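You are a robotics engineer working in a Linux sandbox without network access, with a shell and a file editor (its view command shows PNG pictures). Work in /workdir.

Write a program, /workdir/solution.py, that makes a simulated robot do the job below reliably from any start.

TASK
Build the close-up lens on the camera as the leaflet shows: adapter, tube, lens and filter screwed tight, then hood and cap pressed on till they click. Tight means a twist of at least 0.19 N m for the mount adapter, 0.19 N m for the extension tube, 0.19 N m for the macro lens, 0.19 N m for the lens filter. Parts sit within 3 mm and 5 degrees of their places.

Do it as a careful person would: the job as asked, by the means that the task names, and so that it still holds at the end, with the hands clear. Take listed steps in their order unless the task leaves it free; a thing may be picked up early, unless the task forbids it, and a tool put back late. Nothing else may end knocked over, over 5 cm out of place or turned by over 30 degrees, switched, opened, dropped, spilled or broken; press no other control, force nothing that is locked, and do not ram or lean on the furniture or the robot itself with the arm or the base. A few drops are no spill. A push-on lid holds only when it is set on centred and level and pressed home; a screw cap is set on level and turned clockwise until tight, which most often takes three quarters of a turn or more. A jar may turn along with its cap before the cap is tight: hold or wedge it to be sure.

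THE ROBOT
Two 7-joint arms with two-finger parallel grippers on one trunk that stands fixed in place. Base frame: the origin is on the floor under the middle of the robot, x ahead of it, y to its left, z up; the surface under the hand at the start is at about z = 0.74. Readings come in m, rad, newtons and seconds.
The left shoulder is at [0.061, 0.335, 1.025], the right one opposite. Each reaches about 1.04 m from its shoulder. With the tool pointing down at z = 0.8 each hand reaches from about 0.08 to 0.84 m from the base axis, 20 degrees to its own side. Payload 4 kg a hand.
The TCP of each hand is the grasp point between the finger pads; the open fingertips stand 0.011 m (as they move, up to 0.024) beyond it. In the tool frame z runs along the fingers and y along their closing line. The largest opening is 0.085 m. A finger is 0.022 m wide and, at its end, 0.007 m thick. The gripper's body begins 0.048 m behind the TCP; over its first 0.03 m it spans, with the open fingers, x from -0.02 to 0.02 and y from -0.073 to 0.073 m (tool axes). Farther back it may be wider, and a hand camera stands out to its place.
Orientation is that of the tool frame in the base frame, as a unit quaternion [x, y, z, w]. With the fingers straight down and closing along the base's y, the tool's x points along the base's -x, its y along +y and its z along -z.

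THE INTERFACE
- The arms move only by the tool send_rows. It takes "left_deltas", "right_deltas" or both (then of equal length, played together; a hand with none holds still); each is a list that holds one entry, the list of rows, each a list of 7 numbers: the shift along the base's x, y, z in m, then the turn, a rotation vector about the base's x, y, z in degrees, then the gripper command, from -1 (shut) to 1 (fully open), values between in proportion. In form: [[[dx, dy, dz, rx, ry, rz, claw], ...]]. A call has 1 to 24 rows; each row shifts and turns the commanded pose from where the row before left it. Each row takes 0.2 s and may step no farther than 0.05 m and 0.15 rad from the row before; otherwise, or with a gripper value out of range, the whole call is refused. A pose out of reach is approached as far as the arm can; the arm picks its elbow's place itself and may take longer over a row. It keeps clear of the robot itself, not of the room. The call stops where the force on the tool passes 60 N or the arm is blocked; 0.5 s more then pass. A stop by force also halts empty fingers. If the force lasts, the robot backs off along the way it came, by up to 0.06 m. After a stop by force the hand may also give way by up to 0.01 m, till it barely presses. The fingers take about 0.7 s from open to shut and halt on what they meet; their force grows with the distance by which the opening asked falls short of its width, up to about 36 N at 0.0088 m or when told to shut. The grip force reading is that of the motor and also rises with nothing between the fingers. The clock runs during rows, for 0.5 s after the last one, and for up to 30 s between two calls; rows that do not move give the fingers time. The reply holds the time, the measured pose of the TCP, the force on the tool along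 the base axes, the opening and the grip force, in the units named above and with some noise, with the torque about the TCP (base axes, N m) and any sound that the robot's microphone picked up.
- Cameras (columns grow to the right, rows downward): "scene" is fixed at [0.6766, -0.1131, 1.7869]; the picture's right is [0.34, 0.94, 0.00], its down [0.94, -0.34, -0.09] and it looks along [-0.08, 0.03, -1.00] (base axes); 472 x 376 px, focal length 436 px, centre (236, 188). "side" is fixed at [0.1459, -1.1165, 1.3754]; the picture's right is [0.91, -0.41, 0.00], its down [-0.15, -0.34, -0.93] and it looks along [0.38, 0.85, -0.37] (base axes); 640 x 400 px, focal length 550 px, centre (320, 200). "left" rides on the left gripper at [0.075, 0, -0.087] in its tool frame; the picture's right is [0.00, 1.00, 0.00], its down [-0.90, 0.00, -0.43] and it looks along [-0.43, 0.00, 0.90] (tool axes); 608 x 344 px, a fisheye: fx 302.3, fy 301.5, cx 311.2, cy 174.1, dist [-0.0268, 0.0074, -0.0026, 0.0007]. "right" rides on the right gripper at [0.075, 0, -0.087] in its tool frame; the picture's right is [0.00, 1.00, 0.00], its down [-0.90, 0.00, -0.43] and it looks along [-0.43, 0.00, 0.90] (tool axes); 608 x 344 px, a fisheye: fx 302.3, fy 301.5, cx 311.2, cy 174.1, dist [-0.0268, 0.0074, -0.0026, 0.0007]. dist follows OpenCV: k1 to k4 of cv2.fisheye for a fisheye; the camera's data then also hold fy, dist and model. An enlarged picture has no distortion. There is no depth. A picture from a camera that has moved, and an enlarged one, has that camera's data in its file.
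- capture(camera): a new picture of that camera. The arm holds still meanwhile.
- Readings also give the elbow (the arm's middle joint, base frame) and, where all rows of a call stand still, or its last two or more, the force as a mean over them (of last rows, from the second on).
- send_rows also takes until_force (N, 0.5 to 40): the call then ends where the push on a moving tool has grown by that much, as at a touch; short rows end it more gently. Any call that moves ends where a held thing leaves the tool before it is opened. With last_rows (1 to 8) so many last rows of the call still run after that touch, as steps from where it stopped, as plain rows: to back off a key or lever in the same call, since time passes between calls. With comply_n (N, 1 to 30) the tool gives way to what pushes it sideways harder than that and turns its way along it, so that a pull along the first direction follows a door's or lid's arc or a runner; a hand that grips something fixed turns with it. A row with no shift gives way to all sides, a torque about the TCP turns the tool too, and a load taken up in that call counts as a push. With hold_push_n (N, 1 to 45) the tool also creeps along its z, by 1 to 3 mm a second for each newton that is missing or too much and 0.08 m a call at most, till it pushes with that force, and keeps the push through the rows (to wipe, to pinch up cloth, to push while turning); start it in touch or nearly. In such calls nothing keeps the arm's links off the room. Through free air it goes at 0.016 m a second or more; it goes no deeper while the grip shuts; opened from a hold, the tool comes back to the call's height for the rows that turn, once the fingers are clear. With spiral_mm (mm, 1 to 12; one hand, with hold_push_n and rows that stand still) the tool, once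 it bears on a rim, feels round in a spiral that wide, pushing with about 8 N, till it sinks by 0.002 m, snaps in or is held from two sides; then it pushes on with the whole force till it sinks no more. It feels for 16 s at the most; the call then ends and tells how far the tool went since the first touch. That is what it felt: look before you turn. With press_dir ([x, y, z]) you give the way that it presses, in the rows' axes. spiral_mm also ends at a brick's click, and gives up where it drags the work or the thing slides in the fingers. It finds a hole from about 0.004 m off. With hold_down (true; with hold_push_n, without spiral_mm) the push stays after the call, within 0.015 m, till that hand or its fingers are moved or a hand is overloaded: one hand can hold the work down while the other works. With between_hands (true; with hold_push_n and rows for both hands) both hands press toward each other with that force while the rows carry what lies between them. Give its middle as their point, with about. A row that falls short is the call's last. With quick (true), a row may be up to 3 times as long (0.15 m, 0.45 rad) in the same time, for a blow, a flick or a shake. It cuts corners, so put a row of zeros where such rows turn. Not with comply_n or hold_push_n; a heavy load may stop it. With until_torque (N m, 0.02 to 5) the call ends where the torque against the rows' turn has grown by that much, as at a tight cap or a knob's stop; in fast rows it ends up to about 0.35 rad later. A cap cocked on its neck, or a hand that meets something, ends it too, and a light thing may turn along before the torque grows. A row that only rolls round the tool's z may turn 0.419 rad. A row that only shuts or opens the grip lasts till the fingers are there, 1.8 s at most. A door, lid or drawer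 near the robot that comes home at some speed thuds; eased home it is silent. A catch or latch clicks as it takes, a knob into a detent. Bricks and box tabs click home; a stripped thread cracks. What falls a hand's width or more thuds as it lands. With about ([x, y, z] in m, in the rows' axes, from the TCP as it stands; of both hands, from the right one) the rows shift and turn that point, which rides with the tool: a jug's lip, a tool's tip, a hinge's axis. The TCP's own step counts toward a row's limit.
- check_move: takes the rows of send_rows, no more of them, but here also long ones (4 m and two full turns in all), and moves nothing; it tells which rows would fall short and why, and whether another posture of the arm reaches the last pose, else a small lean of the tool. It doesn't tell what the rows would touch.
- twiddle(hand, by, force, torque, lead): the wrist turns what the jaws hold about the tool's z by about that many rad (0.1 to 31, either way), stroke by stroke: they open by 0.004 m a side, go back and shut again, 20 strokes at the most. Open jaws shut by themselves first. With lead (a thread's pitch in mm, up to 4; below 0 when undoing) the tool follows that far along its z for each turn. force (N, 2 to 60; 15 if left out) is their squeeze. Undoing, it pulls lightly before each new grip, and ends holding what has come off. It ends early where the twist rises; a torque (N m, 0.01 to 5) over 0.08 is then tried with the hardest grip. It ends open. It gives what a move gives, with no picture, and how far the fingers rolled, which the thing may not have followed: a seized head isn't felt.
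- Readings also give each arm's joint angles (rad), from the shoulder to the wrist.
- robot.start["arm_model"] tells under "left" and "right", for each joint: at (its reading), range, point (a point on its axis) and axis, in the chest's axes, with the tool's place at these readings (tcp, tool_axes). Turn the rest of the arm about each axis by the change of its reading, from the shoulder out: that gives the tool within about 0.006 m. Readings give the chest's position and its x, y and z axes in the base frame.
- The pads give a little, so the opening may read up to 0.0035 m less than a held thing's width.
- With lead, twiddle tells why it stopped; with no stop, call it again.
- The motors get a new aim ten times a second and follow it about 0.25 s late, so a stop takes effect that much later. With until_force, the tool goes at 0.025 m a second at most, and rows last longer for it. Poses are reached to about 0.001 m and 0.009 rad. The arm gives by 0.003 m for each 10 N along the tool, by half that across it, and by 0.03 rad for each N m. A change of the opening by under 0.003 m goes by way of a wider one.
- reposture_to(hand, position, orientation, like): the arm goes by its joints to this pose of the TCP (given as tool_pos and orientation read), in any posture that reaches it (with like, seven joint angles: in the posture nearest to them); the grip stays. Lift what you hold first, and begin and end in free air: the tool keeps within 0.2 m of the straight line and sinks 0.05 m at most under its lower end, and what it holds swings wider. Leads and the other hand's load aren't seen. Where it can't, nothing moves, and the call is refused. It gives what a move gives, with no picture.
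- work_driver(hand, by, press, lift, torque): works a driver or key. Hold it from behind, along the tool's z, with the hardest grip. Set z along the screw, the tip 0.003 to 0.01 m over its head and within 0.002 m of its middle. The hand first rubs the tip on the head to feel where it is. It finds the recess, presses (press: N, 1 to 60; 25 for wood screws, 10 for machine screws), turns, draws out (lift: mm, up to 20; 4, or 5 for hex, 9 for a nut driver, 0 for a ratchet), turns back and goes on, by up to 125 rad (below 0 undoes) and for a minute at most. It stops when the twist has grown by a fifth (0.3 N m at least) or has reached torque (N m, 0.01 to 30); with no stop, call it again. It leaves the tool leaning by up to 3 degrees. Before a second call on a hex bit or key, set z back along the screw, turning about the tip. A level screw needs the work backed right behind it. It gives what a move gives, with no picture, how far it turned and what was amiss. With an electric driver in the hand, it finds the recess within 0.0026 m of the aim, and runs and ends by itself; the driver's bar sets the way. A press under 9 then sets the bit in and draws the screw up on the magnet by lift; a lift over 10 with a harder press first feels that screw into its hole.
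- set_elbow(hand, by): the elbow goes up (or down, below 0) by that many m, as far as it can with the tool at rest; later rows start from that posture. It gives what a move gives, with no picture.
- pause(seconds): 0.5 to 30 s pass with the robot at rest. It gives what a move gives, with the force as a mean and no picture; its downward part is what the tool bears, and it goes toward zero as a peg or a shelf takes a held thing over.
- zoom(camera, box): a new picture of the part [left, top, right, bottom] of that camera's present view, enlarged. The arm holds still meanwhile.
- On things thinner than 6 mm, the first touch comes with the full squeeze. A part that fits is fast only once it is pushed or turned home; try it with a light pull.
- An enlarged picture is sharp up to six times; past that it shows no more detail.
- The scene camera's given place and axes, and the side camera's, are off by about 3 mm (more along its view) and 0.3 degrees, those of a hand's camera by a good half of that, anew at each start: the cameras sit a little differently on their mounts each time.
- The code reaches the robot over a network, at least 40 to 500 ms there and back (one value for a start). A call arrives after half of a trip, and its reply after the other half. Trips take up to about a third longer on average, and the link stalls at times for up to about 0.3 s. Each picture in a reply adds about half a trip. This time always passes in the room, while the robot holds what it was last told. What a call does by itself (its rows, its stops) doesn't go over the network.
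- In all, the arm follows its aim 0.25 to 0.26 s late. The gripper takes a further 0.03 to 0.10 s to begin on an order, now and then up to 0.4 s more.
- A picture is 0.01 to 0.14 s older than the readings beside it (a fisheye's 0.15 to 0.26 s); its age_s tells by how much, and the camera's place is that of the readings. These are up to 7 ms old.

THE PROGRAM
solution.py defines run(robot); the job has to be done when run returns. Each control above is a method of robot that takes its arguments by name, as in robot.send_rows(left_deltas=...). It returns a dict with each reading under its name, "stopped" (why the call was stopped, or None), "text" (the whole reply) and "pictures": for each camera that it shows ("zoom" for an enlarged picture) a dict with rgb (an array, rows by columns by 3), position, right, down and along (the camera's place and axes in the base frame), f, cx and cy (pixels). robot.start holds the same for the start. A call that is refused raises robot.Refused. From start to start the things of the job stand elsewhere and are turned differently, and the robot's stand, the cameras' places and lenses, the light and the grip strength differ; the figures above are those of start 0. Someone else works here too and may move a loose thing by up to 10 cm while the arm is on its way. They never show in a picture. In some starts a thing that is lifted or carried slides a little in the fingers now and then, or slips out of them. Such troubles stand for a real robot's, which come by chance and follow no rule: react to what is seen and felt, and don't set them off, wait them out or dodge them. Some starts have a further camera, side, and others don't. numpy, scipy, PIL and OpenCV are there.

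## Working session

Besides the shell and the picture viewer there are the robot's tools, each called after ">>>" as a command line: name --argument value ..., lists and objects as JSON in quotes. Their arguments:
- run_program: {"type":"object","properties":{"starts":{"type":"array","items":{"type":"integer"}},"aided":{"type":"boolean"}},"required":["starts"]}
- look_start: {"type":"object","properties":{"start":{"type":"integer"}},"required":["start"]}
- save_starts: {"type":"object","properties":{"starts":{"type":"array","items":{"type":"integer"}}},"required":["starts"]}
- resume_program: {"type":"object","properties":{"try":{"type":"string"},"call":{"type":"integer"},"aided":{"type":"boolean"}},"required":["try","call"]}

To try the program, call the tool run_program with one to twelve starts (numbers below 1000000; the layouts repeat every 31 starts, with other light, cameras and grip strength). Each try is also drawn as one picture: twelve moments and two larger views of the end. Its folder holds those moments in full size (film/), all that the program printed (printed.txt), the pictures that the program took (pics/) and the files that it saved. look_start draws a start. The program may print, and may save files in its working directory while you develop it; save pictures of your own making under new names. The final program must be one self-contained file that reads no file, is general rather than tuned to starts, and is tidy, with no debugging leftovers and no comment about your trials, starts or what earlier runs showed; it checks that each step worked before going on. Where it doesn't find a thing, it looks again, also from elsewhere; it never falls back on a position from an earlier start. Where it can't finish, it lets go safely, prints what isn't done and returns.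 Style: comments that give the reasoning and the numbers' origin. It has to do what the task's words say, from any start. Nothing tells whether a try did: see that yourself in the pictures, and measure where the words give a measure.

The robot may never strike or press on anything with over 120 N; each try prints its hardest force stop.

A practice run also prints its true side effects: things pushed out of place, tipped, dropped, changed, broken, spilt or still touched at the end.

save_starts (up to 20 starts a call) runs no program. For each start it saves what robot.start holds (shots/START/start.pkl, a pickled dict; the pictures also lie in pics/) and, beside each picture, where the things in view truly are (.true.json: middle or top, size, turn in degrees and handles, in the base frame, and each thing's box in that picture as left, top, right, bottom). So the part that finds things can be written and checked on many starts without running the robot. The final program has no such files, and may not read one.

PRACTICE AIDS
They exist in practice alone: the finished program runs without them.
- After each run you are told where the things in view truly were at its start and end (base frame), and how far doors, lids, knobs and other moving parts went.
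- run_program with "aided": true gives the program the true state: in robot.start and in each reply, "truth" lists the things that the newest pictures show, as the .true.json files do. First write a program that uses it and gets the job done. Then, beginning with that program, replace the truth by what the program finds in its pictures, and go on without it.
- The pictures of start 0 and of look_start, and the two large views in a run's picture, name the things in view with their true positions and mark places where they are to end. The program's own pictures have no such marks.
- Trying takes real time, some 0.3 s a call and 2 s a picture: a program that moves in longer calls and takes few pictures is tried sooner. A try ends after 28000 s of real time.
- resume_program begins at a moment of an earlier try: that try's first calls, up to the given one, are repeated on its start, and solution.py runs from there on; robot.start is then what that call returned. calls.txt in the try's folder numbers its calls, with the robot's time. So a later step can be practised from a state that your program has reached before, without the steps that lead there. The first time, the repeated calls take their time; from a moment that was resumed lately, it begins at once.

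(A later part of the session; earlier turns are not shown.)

```bash
cd /workdir && ls && for s in 0 31 93 62; do echo "=== $s"; cut -c1-260 runs/011_start$s/log.txt | head -70; done
```

```text
dev
m.png
pics
runs
shots
show_truth.py
solution.py
start0
=== 0
shut t 10.7 p [ 0.5404 -0.1393  0.7794] tilt 0.16 yaw 30.2 F [-0.4  0.6 -0.4] M [-0.01  0.    0.  ] w 0.0561 gf 35.3 j7 2.529 stop None
touch t 17.6 p [ 0.6482 -0.0693  0.8242] tilt 0.32 yaw 29.7 F [ 0.2 -0.2  0.5] M [ 0.01 -0.03  0.  ] w 0.0561 gf 35.3 j7 2.796 stop stopped in row 4 (right hand): the force on the tool changed by as much as was asked; the commanded pose now lies on the row's l
([0.648, -0.069, 0.805], 50.0, 0, [0.796, 0.815])
tw t 82.6 p [ 0.6464 -0.0694  0.8212] tilt 0.26 yaw 79.6 F [ 0.  -0.5  0.3] M [-0.02 -0.03 -0.01] w 0.07 gf 0.0 j7 -1.99 stop None
    ['fingers rolled: 17.977', 'strokes: 6'] ([0.647, -0.07, 0.801], 101.0, 0, [0.791, 0.81])
shut t 87.7 p [ 0.6459 -0.0698  0.8218] tilt 0.62 yaw -130.5 F [ 2.2 -1.9  1.9] M [0.01 0.05 0.  ] w 0.0556 gf 35.5 j7 0.063 stop None
step -134.5 0.8217 [ 0.   -0.02  0.  ] [-0.9 -1.6  0.5] [] 97.0 -90.0 -90.0
step -138.3 0.8216 [-0.03  0.    0.  ] [-1.3  0.8 -0.3] [] 93.0 -90.0 -90.0
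step -142.3 0.8216 [-0.02  0.    0.02] [-1.   0.4 -0.9] [] 89.0 -90.0 -90.0
step -146.4 0.8216 [-0.01  0.01  0.01] [ 0.5 -0.5  2.2] [] 85.0 -90.0 -90.0
step -150.6 0.8216 [-0.02 -0.02  0.01] [-0.3 -0.4  0.3] [] 81.0 -90.0 -90.0
step -154.2 0.8216 [ 0.01 -0.02  0.03] [-0.9  0.4  0.1] [] 77.0 -90.0 -90.0
step -156.6 0.8216 [-0.03 -0.01  0.02] [ 0.6 -0.1 -0.3] [] 75.0 -90.0 -90.0
step -158.3 0.8216 [-0.02 -0.02  0.02] [ 0.3 -0.5 -0.2] [] 73.0 -90.0 -90.0
step -160.3 0.8216 [-0.02  0.01  0.06] [ 0.  -0.1  0.7] [] 71.0 -90.0 -90.0
step -162.6 0.8216 [-0.02  0.    0.05] [0.1 0.6 0.5] [] 69.0 -90.0 -90.0
step -164.3 0.8216 [0.   0.02 0.02] [ 0.2  1.2 -0.3] [] 67.0 -90.0 -90.0
step -166.6 0.8216 [0.01 0.03 0.04] [-0.2  0.7  0.2] [] 65.0 -90.0 -90.0
step -168.3 0.8216 [0.   0.03 0.03] [ 0.1  0.  -1.1] [] 63.0 -90.0 -90.0
step -170.5 0.8216 [-0.03  0.04 -0.03] [0.5 0.4 0.2] [] 61.0 -90.0 -90.0
step -172.5 0.8216 [-0.04  0.    0.03] [0.  0.2 0.3] [] 59.0 -90.0 -90.0
step -174.3 0.8215 [-0.04 -0.01 -0.02] [-0.5 -0.8 -0.2] [] 57.0 -90.0 -90.0
step -176.3 0.8215 [ 0.   -0.01  0.03] [-0.3  0.2 -0.5] [] 55.0 -90.0 -90.0
step -178.6 0.8215 [-0.03 -0.02  0.01] [ 0.   0.6 -0.6] [] 53.0 -90.0 -90.0
step 179.7 0.8215 [-0.01  0.01  0.  ] [1.  0.  0.3] [] 51.0 -90.0 -90.0
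step 177.6 0.8215 [ 0.01  0.   -0.04] [ 0.5 -0.8 -0.7] [] 49.0 -90.0 -90.0
step 175.6 0.8215 [0.02 0.02 0.03] [ 0.6  0.  -0.5] [] 47.0 -90.0 -90.0
step 173.6 0.8215 [ 0.03 -0.04  0.06] [-1.1 -0.7  0.4] [] 45.0 -90.0 -90.0
step 171.6 0.8215 [0.02 0.   0.03] [ 0.6  0.  -0.4] [] 43.0 -90.0 -90.0
step 169.4 0.8215 [-0.02  0.02  0.04] [ 0.8  0.3 -1. ] [] 41.0 -90.0 -90.0
step 167.5 0.8215 [0.   0.   0.02] [ 0.2 -0.4 -0.8] [] 39.0 -90.0 -90.0
step 165.6 0.8215 [ 0.01 -0.03  0.04] [-0.5  0.8  0.8] [] 37.0 -90.0 -90.0
step 163.7 0.8215 [0.   0.   0.04] [ 0.4 -0.9 -0.7] [] 36.0 -90.0 -90.0
step 161.6 0.8215 [-0.01  0.04  0.04] [ 0.1 -0.1  0.8] [] 34.0 -90.0 -90.0
step 159.8 0.8215 [-0.02  0.    0.11] [ 0.4 -0.1 -0.4] [] 32.0 -90.0 -90.0
step 157.9 0.8215 [ 0.01 -0.01  0.12] [ 0.2 -0.2  0.1] [] 30.0 -90.0 -90.0
step 155.7 0.8215 [ 0.   -0.01  0.15] [0.1 0.6 0.5] [] 28.0 -90.0 -90.0
step 153.9 0.8215 [-0.04  0.    0.15] [-0.5 -0.7 -0.1] [] 26.0 -91.0 -90.0
step 151.8 0.8215 [0.01 0.   0.21] [ 0.1 -0.4  0.1] [] 24.0 -91.0 -90.0
step 149.9 0.8215 [0.03 0.   0.25] [-2.1 -2.1 -0.5] [] 22.0 -91.0 -90.0
step 147.8 0.8214 [0.   0.06 0.27] [-2.1 -2.4  1. ] [] 21.0 -91.0 -90.0
step 145.9 0.8215 [-0.05  0.03  0.23] [ 2.5  0.3 -0.1] [] 20.0 -91.0 -90.0
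step 144.1 0.8215 [0.02 0.03 0.34] [0.9 0.3 0.1] [] 18.0 -91.0 -90.0
step 142.1 0.8215 [-0.21  0.15  0.36] [1.1 0.2 0.6] [] 16.0 -91.0 -90.0
step 139.9 0.8215 [-0.19  0.12  0.32] [1.1 0.5 2.3] [] 14.0 -91.0 -90.0
step 138.2 0.8215 [0.02 0.03 0.33] [ 0.7 -0.8  0.1] [] 12.0 -91.0 -90.0
step 136.1 0.8215 [-0.02  0.03  0.44] [ 0.  -0.2  0.9] [] 11.0 -91.0 -90.0
step 134.6 0.8216 [-0.05  0.09  0.67] [-0.2  0.   0.5] [] 11.0 -91.0 -90.0
step 133.1 0.8216 [-0.16  0.25  0.8 ] [-1.6 -0.1  2.9] [] 11.0 -91.0 -90.0
step 131.0 0.8217 [-0.17  0.26  0.92] [0.4 1.1 0.2] [] 11.0 -91.0 -90.0
step 128.9 0.8217 [-0.03  0.1   0.83] [0.3 0.  0. ] [] 11.0 -91.0 -90.0
step 126.6 0.8217 [-0.03  0.15  0.56] [1.1 0.9 2.7] [] 11.0 -91.0 -90.0
step 124.5 0.8216 [-0.08  0.15  0.67] [2.1 0.5 1.3] [] 11.0 -91.0 -90.0
step 122.6 0.8217 [-0.12  0.22  0.61] [2.  3.  0.6] [] 11.0 -91.0 -90.0
step 120.5 0.8216 [-0.14  0.25  0.56] [1.1 0.6 2.7] [] 11.0 -91.0 -90.0
step 118.5 0.8217 [-0.18  0.27  0.46] [2.  2.1 1.3] [] 11.0 -91.0 -90.0
step 116.1 0.8215 [-0.18  0.3   0.29] [-0.7  1.6  0. ] [] 11.0 -91.0 -90.0
step 114.0 0.8214 [-0.11  0.34  0.24] [-1.   0.9 -0.4] [] 11.0 -91.0 -90.0
step 112.6 0.8214 [-0.16  0.36  0.61] [-0.4 -1.3  0.6] [] 11.0 -91.0 -90.0
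step 110.8 0.8214 [-0.15  0.33  0.78] [ 0.4 -2.   0.6] [] 11.0 -91.0 -90.0
step 109.1 0.8216 [-0.03  0.22  0.98] [-1.2 -0.9  1.3] [] 11.0 -91.0 -90.0
step 107.2 0.8216 [-0.1   0.33  0.97] [ 0.1 -1.8  1. ] [] 11.0 -91.0 -90.0
=== 31
shut t 11.9 p [ 0.5417 -0.1401  0.7777] tilt 0.46 yaw 30.0 F [0.6 0.2 1. ] M [ 0.01  0.03 -0.01] w 0.056 gf 28.0 j7 2.501 stop None
touch t 20.4 p [ 0.6473 -0.0694  0.8207] tilt 0.16 yaw 30.0 F [-0.2 -0.1 -0.7] M [ 0.03  0.01 -0.01] w 0.056 gf 27.8 j7 2.775 stop stopped in row 7 (right hand): the force on the tool changed by as much as was asked; the commanded pose now lies on the row's li
([0.647, -0.07, 0.804], 49.0, 0, [0.794, 0.813])
push t 21.2 p [ 0.6473 -0.0694  0.8207] tilt 0.23 yaw 30.0 F [0.2 2.9 2.8] M [0.   0.03 0.01] w 0.056 gf 27.8 j7 2.775 stop None
turn t 27.1 p [ 0.6475 -0.0693  0.8196] tilt 0.11 yaw 49.8 F [-5.1 -0.5  1.8] M [0.1  0.14 0.  ] w 0.056 gf 27.4 j7 -2.201 stop None
     [] ([0.647, -0.07, 0.803], 69.0, 0, [0.793, 0.812])
open t 29.0 p [ 0.6476 -0.0693  0.8197] tilt 0.11 yaw 49.4 F [-0.1 -0.3  0.5] M [-0.02 -0.03  0.  ] w 0.071 gf 0.1 j7 -2.208 stop None
back t 36.6 p [ 0.648  -0.0698  0.8183] tilt 0.11 yaw 30.1 F [-0.5  0.1 -0.4] M [ 0.02  0.   -0.01] w 0.0556 gf 27.5 j7 2.724 stop None
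turn t 42.4 p [ 0.6473 -0.0694  0.8173] tilt 0.57 yaw 49.8 F [-3.7 -0.4  1.9] M [-0.02  0.01 -0.01] w 0.0556 gf 27.4 j7 -2.232 stop None
     [] ([0.647, -0.07, 0.802], 87.0, 0, [0.792, 0.811])
open t 43.5 p [ 0.648  -0.0704  0.816 ] tilt 0.16 yaw 49.8 F [-0.1  0.   1.2] M [-0.01  0.03  0.01] w 0.0707 gf 0.0 j7 -2.236 stop None
back t 51.4 p [ 0.6478 -0.0691  0.8201] tilt 0.36 yaw 30.2 F [ 0.1 -0.1  0.2] M [0.01 0.   0.  ] w 0.0549 gf 27.5 j7 2.73 stop None
turn t 57.4 p [ 0.6478 -0.068   0.8192] tilt 0.36 yaw 49.7 F [-4.1 -2.7  2.5] M [-0.03 -0.01 -0.04] w 0.0549 gf 27.9 j7 -2.211 stop None
     [] ([0.647, -0.069, 0.801], 106.0, 0, [0.791, 0.81])
open t 59.4 p [ 0.6479 -0.0679  0.8192] tilt 0.47 yaw 49.4 F [ 1.  -0.4  0.2] M [-0.01  0.01  0.02] w 0.0706 gf 0.1 j7 -2.217 stop None
back t 67.0 p [ 0.6476 -0.069   0.8164] tilt 0.23 yaw 30.3 F [-1.9  1.1  1.8] M [ 0.   -0.04 -0.05] w 0.0555 gf 27.6 j7 2.705 stop None
turn t 68.7 p [ 0.6471 -0.0698  0.8161] tilt 0.46 yaw -16.6 F [-0.3  0.7  0.7] M [ 0.05 -0.01 -0.25] w 0.0548 gf 27.2 j7 2.004 stop stopped in row 4 (right hand): the torque grew by the amount asked; the commanded pose is now the measured one
     ['stopped in row 4 (right hand): the torque grew by the amount asked; the commanded pose is now the measured one'] ([0.646, -0.07, 0.801], 62.0, 0, [0.791, 0.81])
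step -16.8 0.8161 [0.01 0.   0.13] [-0.4  0.5  0.5] [] 62.0 -89.0 -90.0
step -17.9 0.8161 [-0.03  0.01  0.12] [-0.4 -0.4  0.1] [] 61.0 -90.0 -90.0
step -18.4 0.8161 [0.   0.02 0.2 ] [ 0.4  1.4 -1.2] [] 60.0 -91.0 -90.0
step -19.5 0.8161 [ 0.05 -0.01  0.27] [-2.7 -0.6  1.1] [] 59.0 -91.0 -90.0
step -20.4 0.8161 [ 0.01 -0.03  0.32] [-3.6 -0.5  0.8] [] 58.0 -91.0 -90.0
step -21.7 0.8161 [-0.02  0.    0.32] [-1.   0.7  0. ] [] 57.0 -91.0 -90.0
step -22.7 0.8161 [-0.01  0.04  0.34] [1.1 2.4 0.1] [] 56.0 -91.0 -90.0
step -23.4 0.8161 [-0.01 -0.01  0.32] [-2.8 -0.3  3.2] [] 55.0 -91.0 -90.0
step -24.5 0.8161 [0.01 0.02 0.41] [-4.6 -0.9  3.3] [] 54.0 -91.0 -90.0
step -25.4 0.8161 [-0.02  0.    0.39] [ 0.7  0.6 -0.3] [] 53.0 -91.0 -90.0
step -26.3 0.8161 [-0.04  0.01  0.37] [-0.3  0.7  0.4] [] 52.0 -91.0 -90.0
step -27.5 0.816 [-0.03  0.02  0.38] [0.9 0.2 1.3] [] 51.0 -91.0 -90.0
step -28.4 0.816 [ 0.05 -0.03  0.3 ] [ 1.3  0.8 -0.3] [] 50.0 -91.0 -90.0
step -29.4 0.816 [0.01 0.04 0.33] [ 0.2  0.4 -0.3] [] 49.0 -91.0 -90.0
step -30.1 0.816 [0.   0.02 0.47] [-0.1 -0.7  1. ] [] 49.0 -91.0 -90.0
step -30.9 0.8161 [0.01 0.04 0.76] [ 0.1 -0.9 -0.1] [] 49.0 -91.0 -90.0
=== 93
shut t 13.0 p [ 0.5405 -0.1399  0.7784] tilt 0.36 yaw 30.0 F [-0.1 -0.4  0.1] M [0.02 0.   0.02] w 0.056 gf 44.7 j7 2.587 stop None
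touch t 21.4 p [ 0.6468 -0.0691  0.8213] tilt 0.23 yaw 30.0 F [ 0.3  0.1 -0.8] M [0.03 0.   0.04] w 0.056 gf 44.1 j7 2.831 stop stopped in row 5 (right hand): the force on the tool changed by as much as was asked; the commanded pose now lies on the row's line,
([0.646, -0.069, 0.804], 49.0, 0, [0.794, 0.813])
tw t 87.0 p [ 0.6462 -0.0705  0.8196] tilt 0.51 yaw 79.5 F [ 0.4  0.3 -0.1] M [ 0.02 -0.03 -0.05] w 0.0701 gf 0.0 j7 -1.991 stop None
    ['fingers rolled: 17.977', 'strokes: 6'] ([0.646, -0.071, 0.801], 99.0, 0, [0.791, 0.81])
shut t 89.1 p [ 0.6461 -0.0705  0.8197] tilt 0.51 yaw 79.5 F [ 0.1 -0.3  0.1] M [-0.01 -0.01 -0.04] w 0.0561 gf 44.7 j7 -1.991 stop None
step 80.0 0.8197 [-0.01  0.   -0.03] [ 1.3  1.2 -0.9] [] 99.0 -90.0 -90.0
step 80.3 0.8197 [ 0.04 -0.02 -0.02] [-0.8 -0.6 -0.2] [] 100.0 -90.0 -90.0
step 80.9 0.8197 [-0.02 -0.02 -0.01] [ 1.   0.4 -0.1] [] 100.0 -90.0 -90.0
step 81.6 0.8197 [ 0.    0.02 -0.01] [-1.1  0.3  2.7] [] 101.0 -90.0 -90.0
step 82.1 0.8197 [ 0.03  0.   -0.03] [0.4 0.  1. ] [] 101.0 -90.0 -90.0
step 82.5 0.8197 [ 0.   -0.01 -0.01] [0.3 0.1 0.4] [] 102.0 -90.0 -90.0
step 83.0 0.8197 [-0.01 -0.01 -0.05] [-0.1 -1.1  0. ] [] 102.0 -90.0 -90.0
step 83.4 0.8197 [ 0.02  0.   -0.02] [ 0.7 -0.1  1.3] [] 103.0 -90.0 -90.0
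step 84.1 0.8197 [ 0.01  0.02 -0.05] [-0.2 -0.3  2.4] [] 103.0 -90.0 -90.0
step 84.6 0.8197 [-0.01 -0.03 -0.05] [-0.2  0.3  0.2] [] 104.0 -90.0 -90.0
step 85.1 0.8197 [ 0.   -0.02  0.  ] [-0.3 -0.3 -1. ] [] 104.0 -90.0 -90.0
step 85.5 0.8197 [-0.01  0.02 -0.04] [-0.2  0.7 -0.5] [] 105.0 -90.0 -90.0
step 85.9 0.8197 [-0.01  0.05 -0.07] [ 0.  -0.2  0. ] [] 105.0 -90.0 -90.0
step 86.7 0.8197 [ 0.03 -0.02  0.  ] [-0.1 -0.2  0.9] [] 106.0 -90.0 -90.0
step 85.7 0.8197 [0.02 0.01 0.01] [0.4 0.  0.3] [] 105.0 -90.0 -90.0
step 84.8 0.8197 [-0.02 -0.06  0.05] [-0.2  0.2 -0.1] [] 104.0 -90.0 -90.0
step 83.8 0.8197 [0.   0.01 0.03] [ 0.1 -1.2 -0.5] [] 103.0 -90.0 -90.0
step 82.9 0.8197 [ 0.01 -0.02 -0.01] [-0.4  0.4 -0.8] [] 102.0 -90.0 -90.0
step 81.9 0.8197 [-0.02 -0.04  0.01] [-0.6  0.4 -0.2] [] 101.0 -90.0 -90.0
step 81.0 0.8197 [-0.01  0.    0.02] [-0.6 -0.1 -0.5] [] 100.0 -90.0 -90.0
step 80.0 0.8197 [0.02 0.01 0.  ] [-0.2 -0.5  0.4] [] 99.0 -90.0 -90.0
step 78.8 0.8197 [0.01 0.   0.03] [-0.3  1.3 -0.5] [] 98.0 -90.0 -90.0
step 77.8 0.8197 [0.   0.01 0.03] [ 0.4 -0.4 -0.5] [] 97.0 -90.0 -90.0
step 76.9 0.8197 [-0.01 -0.01  0.02] [ 0.2  0.2 -0.7] [] 96.0 -90.0 -90.0
step 75.9 0.8197 [-0.02 -0.01  0.02] [ 0.5 -0.4 -0.3] [] 95.0 -90.0 -90.0
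step 75.0 0.8197 [-0.01  0.01  0.01] [ 0.6 -0.7  0. ] [] 94.0 -90.0 -90.0
step 74.0 0.8197 [0.03 0.   0.01] [ 0.  -0.2  0.2] [] 93.0 -90.0 -90.0
step 73.2 0.8197 [ 0.02 -0.01  0.01] [-0.3 -0.7  0.3] [] 92.0 -90.0 -90.0
step 71.8 0.8197 [ 0.01 -0.03  0.01] [ 0.2 -1.  -0.4] [] 91.0 -90.0 -90.0
step 70.9 0.8197 [-0.01 -0.02  0.09] [ 0.  -0.3 -0.2] [] 90.0 -90.0 -90.0
step 69.9 0.8197 [ 0.    0.   -0.01] [-0.6 -0.3 -0.2] [] 89.0 -90.0 -90.0
step 68.7 0.8197 [0.02 0.01 0.04] [-0.6 -0.2  0.2] [] 88.0 -90.0 -90.0
step 67.7 0.8197 [0.01 0.   0.02] [-0.6 -0.4 -0.3] [] 87.0 -90.0 -90.0
step 66.7 0.8197 [0.   0.   0.05] [-0.2 -0.3 -0.5] [] 86.0 -90.0 -90.0
step 65.8 0.8197 [-0.01 -0.01  0.01] [-0.3  0.8 -0.6] [] 85.0 -90.0 -90.0
step 64.9 0.8197 [0.01 0.01 0.07] [-0.2 -0.6  0.2] [] 84.0 -90.0 -90.0
step 63.9 0.8197 [0.02 0.02 0.01] [ 0.1  0.  -0.7] [] 83.0 -90.0 -90.0
step 62.9 0.8197 [-0.02 -0.03  0.05] [ 0.3 -0.2  0. ] [] 82.0 -90.0 -90.0
step 62.0 0.8196 [0.03 0.04 0.01] [-0.5  0.7  2.6] [] 81.0 -90.0 -90.0
step 60.9 0.8196 [0.   0.   0.09] [-0.7 -0.9  2.4] [] 80.0 -90.0 -90.0
step 59.7 0.8196 [-0.02  0.02  0.03] [0.7 0.4 0.1] [] 79.0 -90.0 -90.0
step 58.9 0.8196 [0.02 0.01 0.04] [ 0.9  0.3 -0.6] [] 78.0 -90.0 -90.0
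step 57.9 0.8196 [ 0.   -0.02 -0.03] [0.  0.4 0. ] [] 77.0 -90.0 -90.0
step 57.0 0.8196 [0.01 0.01 0.04] [-0.1 -0.6 -0.7] [] 76.0 -90.0 -90.0
step 57.0 0.8196 [ 0.03 -0.01  0.01] [ 0.  -0.3  0.3] [] 76.0 -90.0 -90.0
step 57.4 0.8196 [-0.03  0.02 -0.06] [ 0.8  0.2 -0.1] [] 77.0 -90.0 -90.0
step 58.2 0.8196 [-0.04 -0.01  0.02] [ 0.8 -0.1  0.2] [] 77.0 -90.0 -90.0
step 58.6 0.8196 [ 0.02  0.02 -0.05] [0.8 0.1 0. ] [] 78.0 -90.0 -90.0
step 59.0 0.8196 [-0.02  0.02 -0.02] [-0.3 -0.2 -0.4] [] 78.0 -90.0 -90.0
step 59.5 0.8196 [ 0.    0.02 -0.01] [ 0.  -0.2 -2.1] [] 79.0 -90.0 -90.0
step 59.9 0.8196 [-0.02  0.02 -0.03] [ 0.   1.  -0.1] [] 79.0 -90.0 -90.0
step 60.4 0.8196 [-0.02  0.01 -0.02] [-0.7  1.1 -0.1] [] 80.0 -90.0 -90.0
step 61.1 0.8196 [ 0.03  0.06 -0.04] [-0.8 -0.7  3. ] [] 80.0 -90.0 -90.0
step 61.5 0.8197 [ 0.   -0.06 -0.06] [-1.   0.   0.4] [] 81.0 -90.0 -90.0
step 62.0 0.8197 [ 0.02  0.02 -0.01] [-0.7  0.1  0.3] [] 81.0 -90.0 -90.0
step 62.5 0.8197 [-0.04  0.   -0.03] [ 0.7 -0.2  0.9] [] 82.0 -90.0 -90.0
step 62.9 0.8197 [ 0.01  0.   -0.05] [-0.9 -0.6  0.8] [] 82.0 -90.0 -90.0
step 63.6 0.8197 [-0.04  0.01 -0.03] [-0.6 -0.1  0. ] [] 83.0 -90.0 -90.0
=== 62
shut t 10.4 p [ 0.5415 -0.1398  0.78  ] tilt 0.26 yaw 30.0 F [-0.1 -0.9  1.6] M [0.01 0.02 0.05] w 0.056 gf 44.2 j7 2.532 stop None
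touch t 17.5 p [ 0.6474 -0.0703  0.8109] tilt 0.23 yaw 30.0 F [-0.2  0.1  0.6] M [ 0.02 -0.01 -0.02] w 0.0 gf 36.5 j7 2.796 stop None
([0.545, -0.092, 0.76], 124.0, 180, [0.751, 0.77])
tw t 19.6 p [ 0.6475 -0.0701  0.8111] tilt 0.23 yaw 30.0 F [0.4 0.1 0.5] M [ 0.   -0.01 -0.04] w 0.0 gf 36.5 j7 2.798 stop the jaws are shut, and hold nothing
    ['fingers rolled: 0.0', 'strokes: 0', 'stopped: the jaws are shut, and hold nothing'] ([0.545, -0.092, 0.76], 124.0, 180, [0.751, 0.77])
shut t 20.4 p [ 0.6475 -0.0702  0.8111] tilt 0.23 yaw 30.0 F [0.2 0.8 0.5] M [ 0.03  0.   -0.01] w 0.0 gf 36.6 j7 2.798 stop None
step 30.5 0.8111 [0.03 0.04 0.04] [ 0.5 -0.3  0.1] [] 124.0 -90.0 -90.0
step 31.0 0.811 [0.01 0.02 0.  ] [-0.3  0.5 -0.1] [] 124.0 -90.0 -90.0
step 31.5 0.8109 [0.   0.03 0.05] [ 0.4 -0.1  0.1] [] 124.0 -90.0 -90.0
step 31.9 0.8109 [ 0.03  0.02 -0.03] [ 0.  -0.7  0.6] [] 124.0 -90.0 -90.0
step 32.5 0.8108 [ 0.   -0.04  0.01] [-1.2  0.7  0.9] [] 124.0 -90.0 -90.0
step 33.0 0.8108 [0.04 0.01 0.  ] [-0.4 -0.9 -0.1] [] 124.0 -90.0 -90.0
step 33.5 0.8107 [ 0.   -0.02 -0.03] [-0.1  0.7  0.4] [] 124.0 -90.0 -90.0
step 34.0 0.8106 [-0.02  0.01  0.01] [-0.8 -0.3  1.8] [] 124.0 -90.0 -90.0
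step 34.6 0.8106 [ 0.02 -0.02  0.03] [-0.5  0.3 -0.4] [] 124.0 -90.0 -90.0
step 35.0 0.8105 [0.01 0.01 0.02] [0.6 0.  0.3] [] 124.0 -90.0 -90.0
step 35.5 0.8115 [-0.04  0.    0.04] [-0.6  0.1  0.3] [] 124.0 -90.0 -90.0
step 36.0 0.8114 [-0.04  0.01 -0.01] [-0.6 -0.2  0.4] [] 124.0 -90.0 -90.0
step 36.5 0.8114 [0.01 0.03 0.01] [-0.4  1.3  0.3] [] 124.0 -90.0 -90.0
step 37.0 0.8113 [ 0.01 -0.02 -0.02] [0.8 0.7 0.7] [] 124.0 -90.0 -90.0
step 36.0 0.8114 [-0.03  0.02  0.02] [ 0.2  0.6 -0.2] [] 124.0 -90.0 -90.0
step 35.0 0.8115 [0.02 0.   0.04] [ 0.2  0.5 -0.4] [] 124.0 -90.0 -90.0
step 34.0 0.8116 [ 0.05  0.01 -0.01] [ 0.  -0.6 -0.6] [] 124.0 -90.0 -90.0
step 33.2 0.8114 [-0.01  0.02  0.  ] [-0.8 -0.1  0.3] [] 124.0 -90.0 -90.0
step 32.2 0.8113 [0.   0.01 0.  ] [ 0.5 -0.4 -0.5] [] 124.0 -90.0 -90.0
step 31.2 0.8114 [-0.01 -0.02  0.  ] [-0.1 -0.3  1.1] [] 124.0 -90.0 -90.0
step 30.2 0.8103 [-0.02  0.01  0.02] [0.3 0.2 0.3] [] 124.0 -90.0 -90.0
step 28.8 0.8114 [0.01 0.   0.03] [-0.6  0.5  0.4] [] 124.0 -90.0 -90.0
step 28.0 0.8113 [-0.01  0.    0.  ] [-0.3 -0.7 -0.3] [] 124.0 -90.0 -90.0
step 27.0 0.8114 [ 0.03 -0.01  0.  ] [ 0.5 -0.4  0.2] [] 124.0 -90.0 -90.0
step 26.0 0.8115 [-0.03  0.02  0.04] [0.1 0.9 0.3] [] 124.0 -90.0 -90.0
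step 25.0 0.8116 [ 0.   -0.03 -0.04] [0.2 0.2 1.3] [] 124.0 -90.0 -90.0
step 24.0 0.8114 [0.03 0.01 0.02] [-0.1 -0.6 -0.5] [] 124.0 -90.0 -90.0
step 23.0 0.8114 [0.04 0.02 0.  ] [0.3 0.2 0.6] [] 124.0 -90.0 -90.0
step 22.0 0.8112 [-0.02  0.05  0.01] [-0.3  0.3  0.2] [] 124.0 -90.0 -90.0
step 21.0 0.8112 [0.   0.02 0.  ] [0.2 0.2 0.8] [] 124.0 -90.0 -90.0
step 20.2 0.8112 [-0.02  0.05 -0.01] [ 0.  -0.1  0.7] [] 124.0 -90.0 -90.0
step 19.2 0.8113 [-0.02 -0.02  0.01] [ 0.5 -0.2  0.4] [] 124.0 -90.0 -90.0
step 17.9 0.8112 [0.02 0.   0.01] [-0.9  0.1 -0.9] [] 124.0 -90.0 -90.0
step 16.9 0.8113 [0.   0.01 0.  ] [0.5 0.  0.1] [] 124.0 -90.0 -90.0
step 15.9 0.8114 [-0.01 -0.02 -0.04] [-0.2  1.   0.4] [] 124.0 -90.0 -90.0
step 15.1 0.8114 [ 0.   -0.01  0.02] [0.4 0.2 0.5] [] 124.0 -90.0 -90.0
step 14.1 0.8115 [0.02 0.02 0.  ] [ 0.9 -0.4  0.1] [] 124.0 -90.0 -90.0
step 13.1 0.8105 [-0.03 -0.02 -0.01] [ 0.  -0.1  0.4] [] 124.0 -90.0 -90.0
step 12.1 0.8107 [ 0.01 -0.02 -0.01] [ 0.1  0.7 -0.1] [] 124.0 -90.0 -90.0
step 11.1 0.8108 [-0.01  0.01  0.02] [-0.6 -0.2  0.9] [] 124.0 -90.0 -90.0
step 10.1 0.8109 [-0.03 -0.04 -0.01] [-0.5 -0.4 -0.1] [] 124.0 -90.0 -90.0
step 9.1 0.8109 [ 0.    0.02 -0.01] [-0.6  0.1 -0.2] [] 124.0 -90.0 -90.0
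step 8.1 0.811 [ 0.    0.   -0.03] [-0.7  0.  -0.2] [] 124.0 -90.0 -90.0
step 7.1 0.8112 [ 0.   -0.01 -0.02] [-0.8  0.6 -0.4] [] 124.0 -90.0 -90.0
step 7.6 0.8111 [-0.04 -0.02  0.01] [-0.5  0.3  0.2] [] 124.0 -90.0 -90.0
step 8.1 0.811 [ 0.   -0.01  0.  ] [0.4 0.3 0.4] [] 124.0 -90.0 -90.0
step 8.6 0.8109 [-0.01 -0.05 -0.01] [-1.  -0.6 -0.2] [] 124.0 -90.0 -90.0
step 9.1 0.8109 [ 0.02  0.01 -0.01] [-0.5  0.   0.2] [] 124.0 -90.0 -90.0
step 9.6 0.8108 [-0.03  0.02  0.01] [-0.5  0.6  0.6] [] 124.0 -90.0 -90.0
step 10.1 0.8107 [-0.02 -0.04 -0.02] [ 0.9  0.4 -1.1] [] 124.0 -90.0 -90.0
step 10.6 0.8107 [-0.01  0.01 -0.01] [0.  0.7 0.2] [] 124.0 -90.0 -90.0
step 11.1 0.8107 [-0.03  0.01 -0.02] [ 0.2 -0.2 -0.5] [] 124.0 -90.0 -90.0
step 11.6 0.8106 [-0.04 -0.01 -0.03] [ 0.4  0.7 -0.2] [] 124.0 -90.0 -90.0
step 12.1 0.8105 [-0.01 -0.02 -0.02] [0.  0.3 0. ] [] 124.0 -90.0 -90.0
step 12.6 0.8105 [-0.02  0.01  0.04] [-0.4  0.8 -0.3] [] 124.0 -90.0 -90.0
step 13.1 0.8104 [-0.02 -0.01 -0.02] [-0.3  0.  -0.1] [] 124.0 -90.0 -90.0
step 13.6 0.8103 [-0.01  0.    0.03] [-0.1  0.3  0.5] [] 124.0 -90.0 -90.0
step 14.1 0.8114 [-0.01  0.03 -0.01] [0.2 0.5 0.3] [] 124.0 -90.0 -90.0
```

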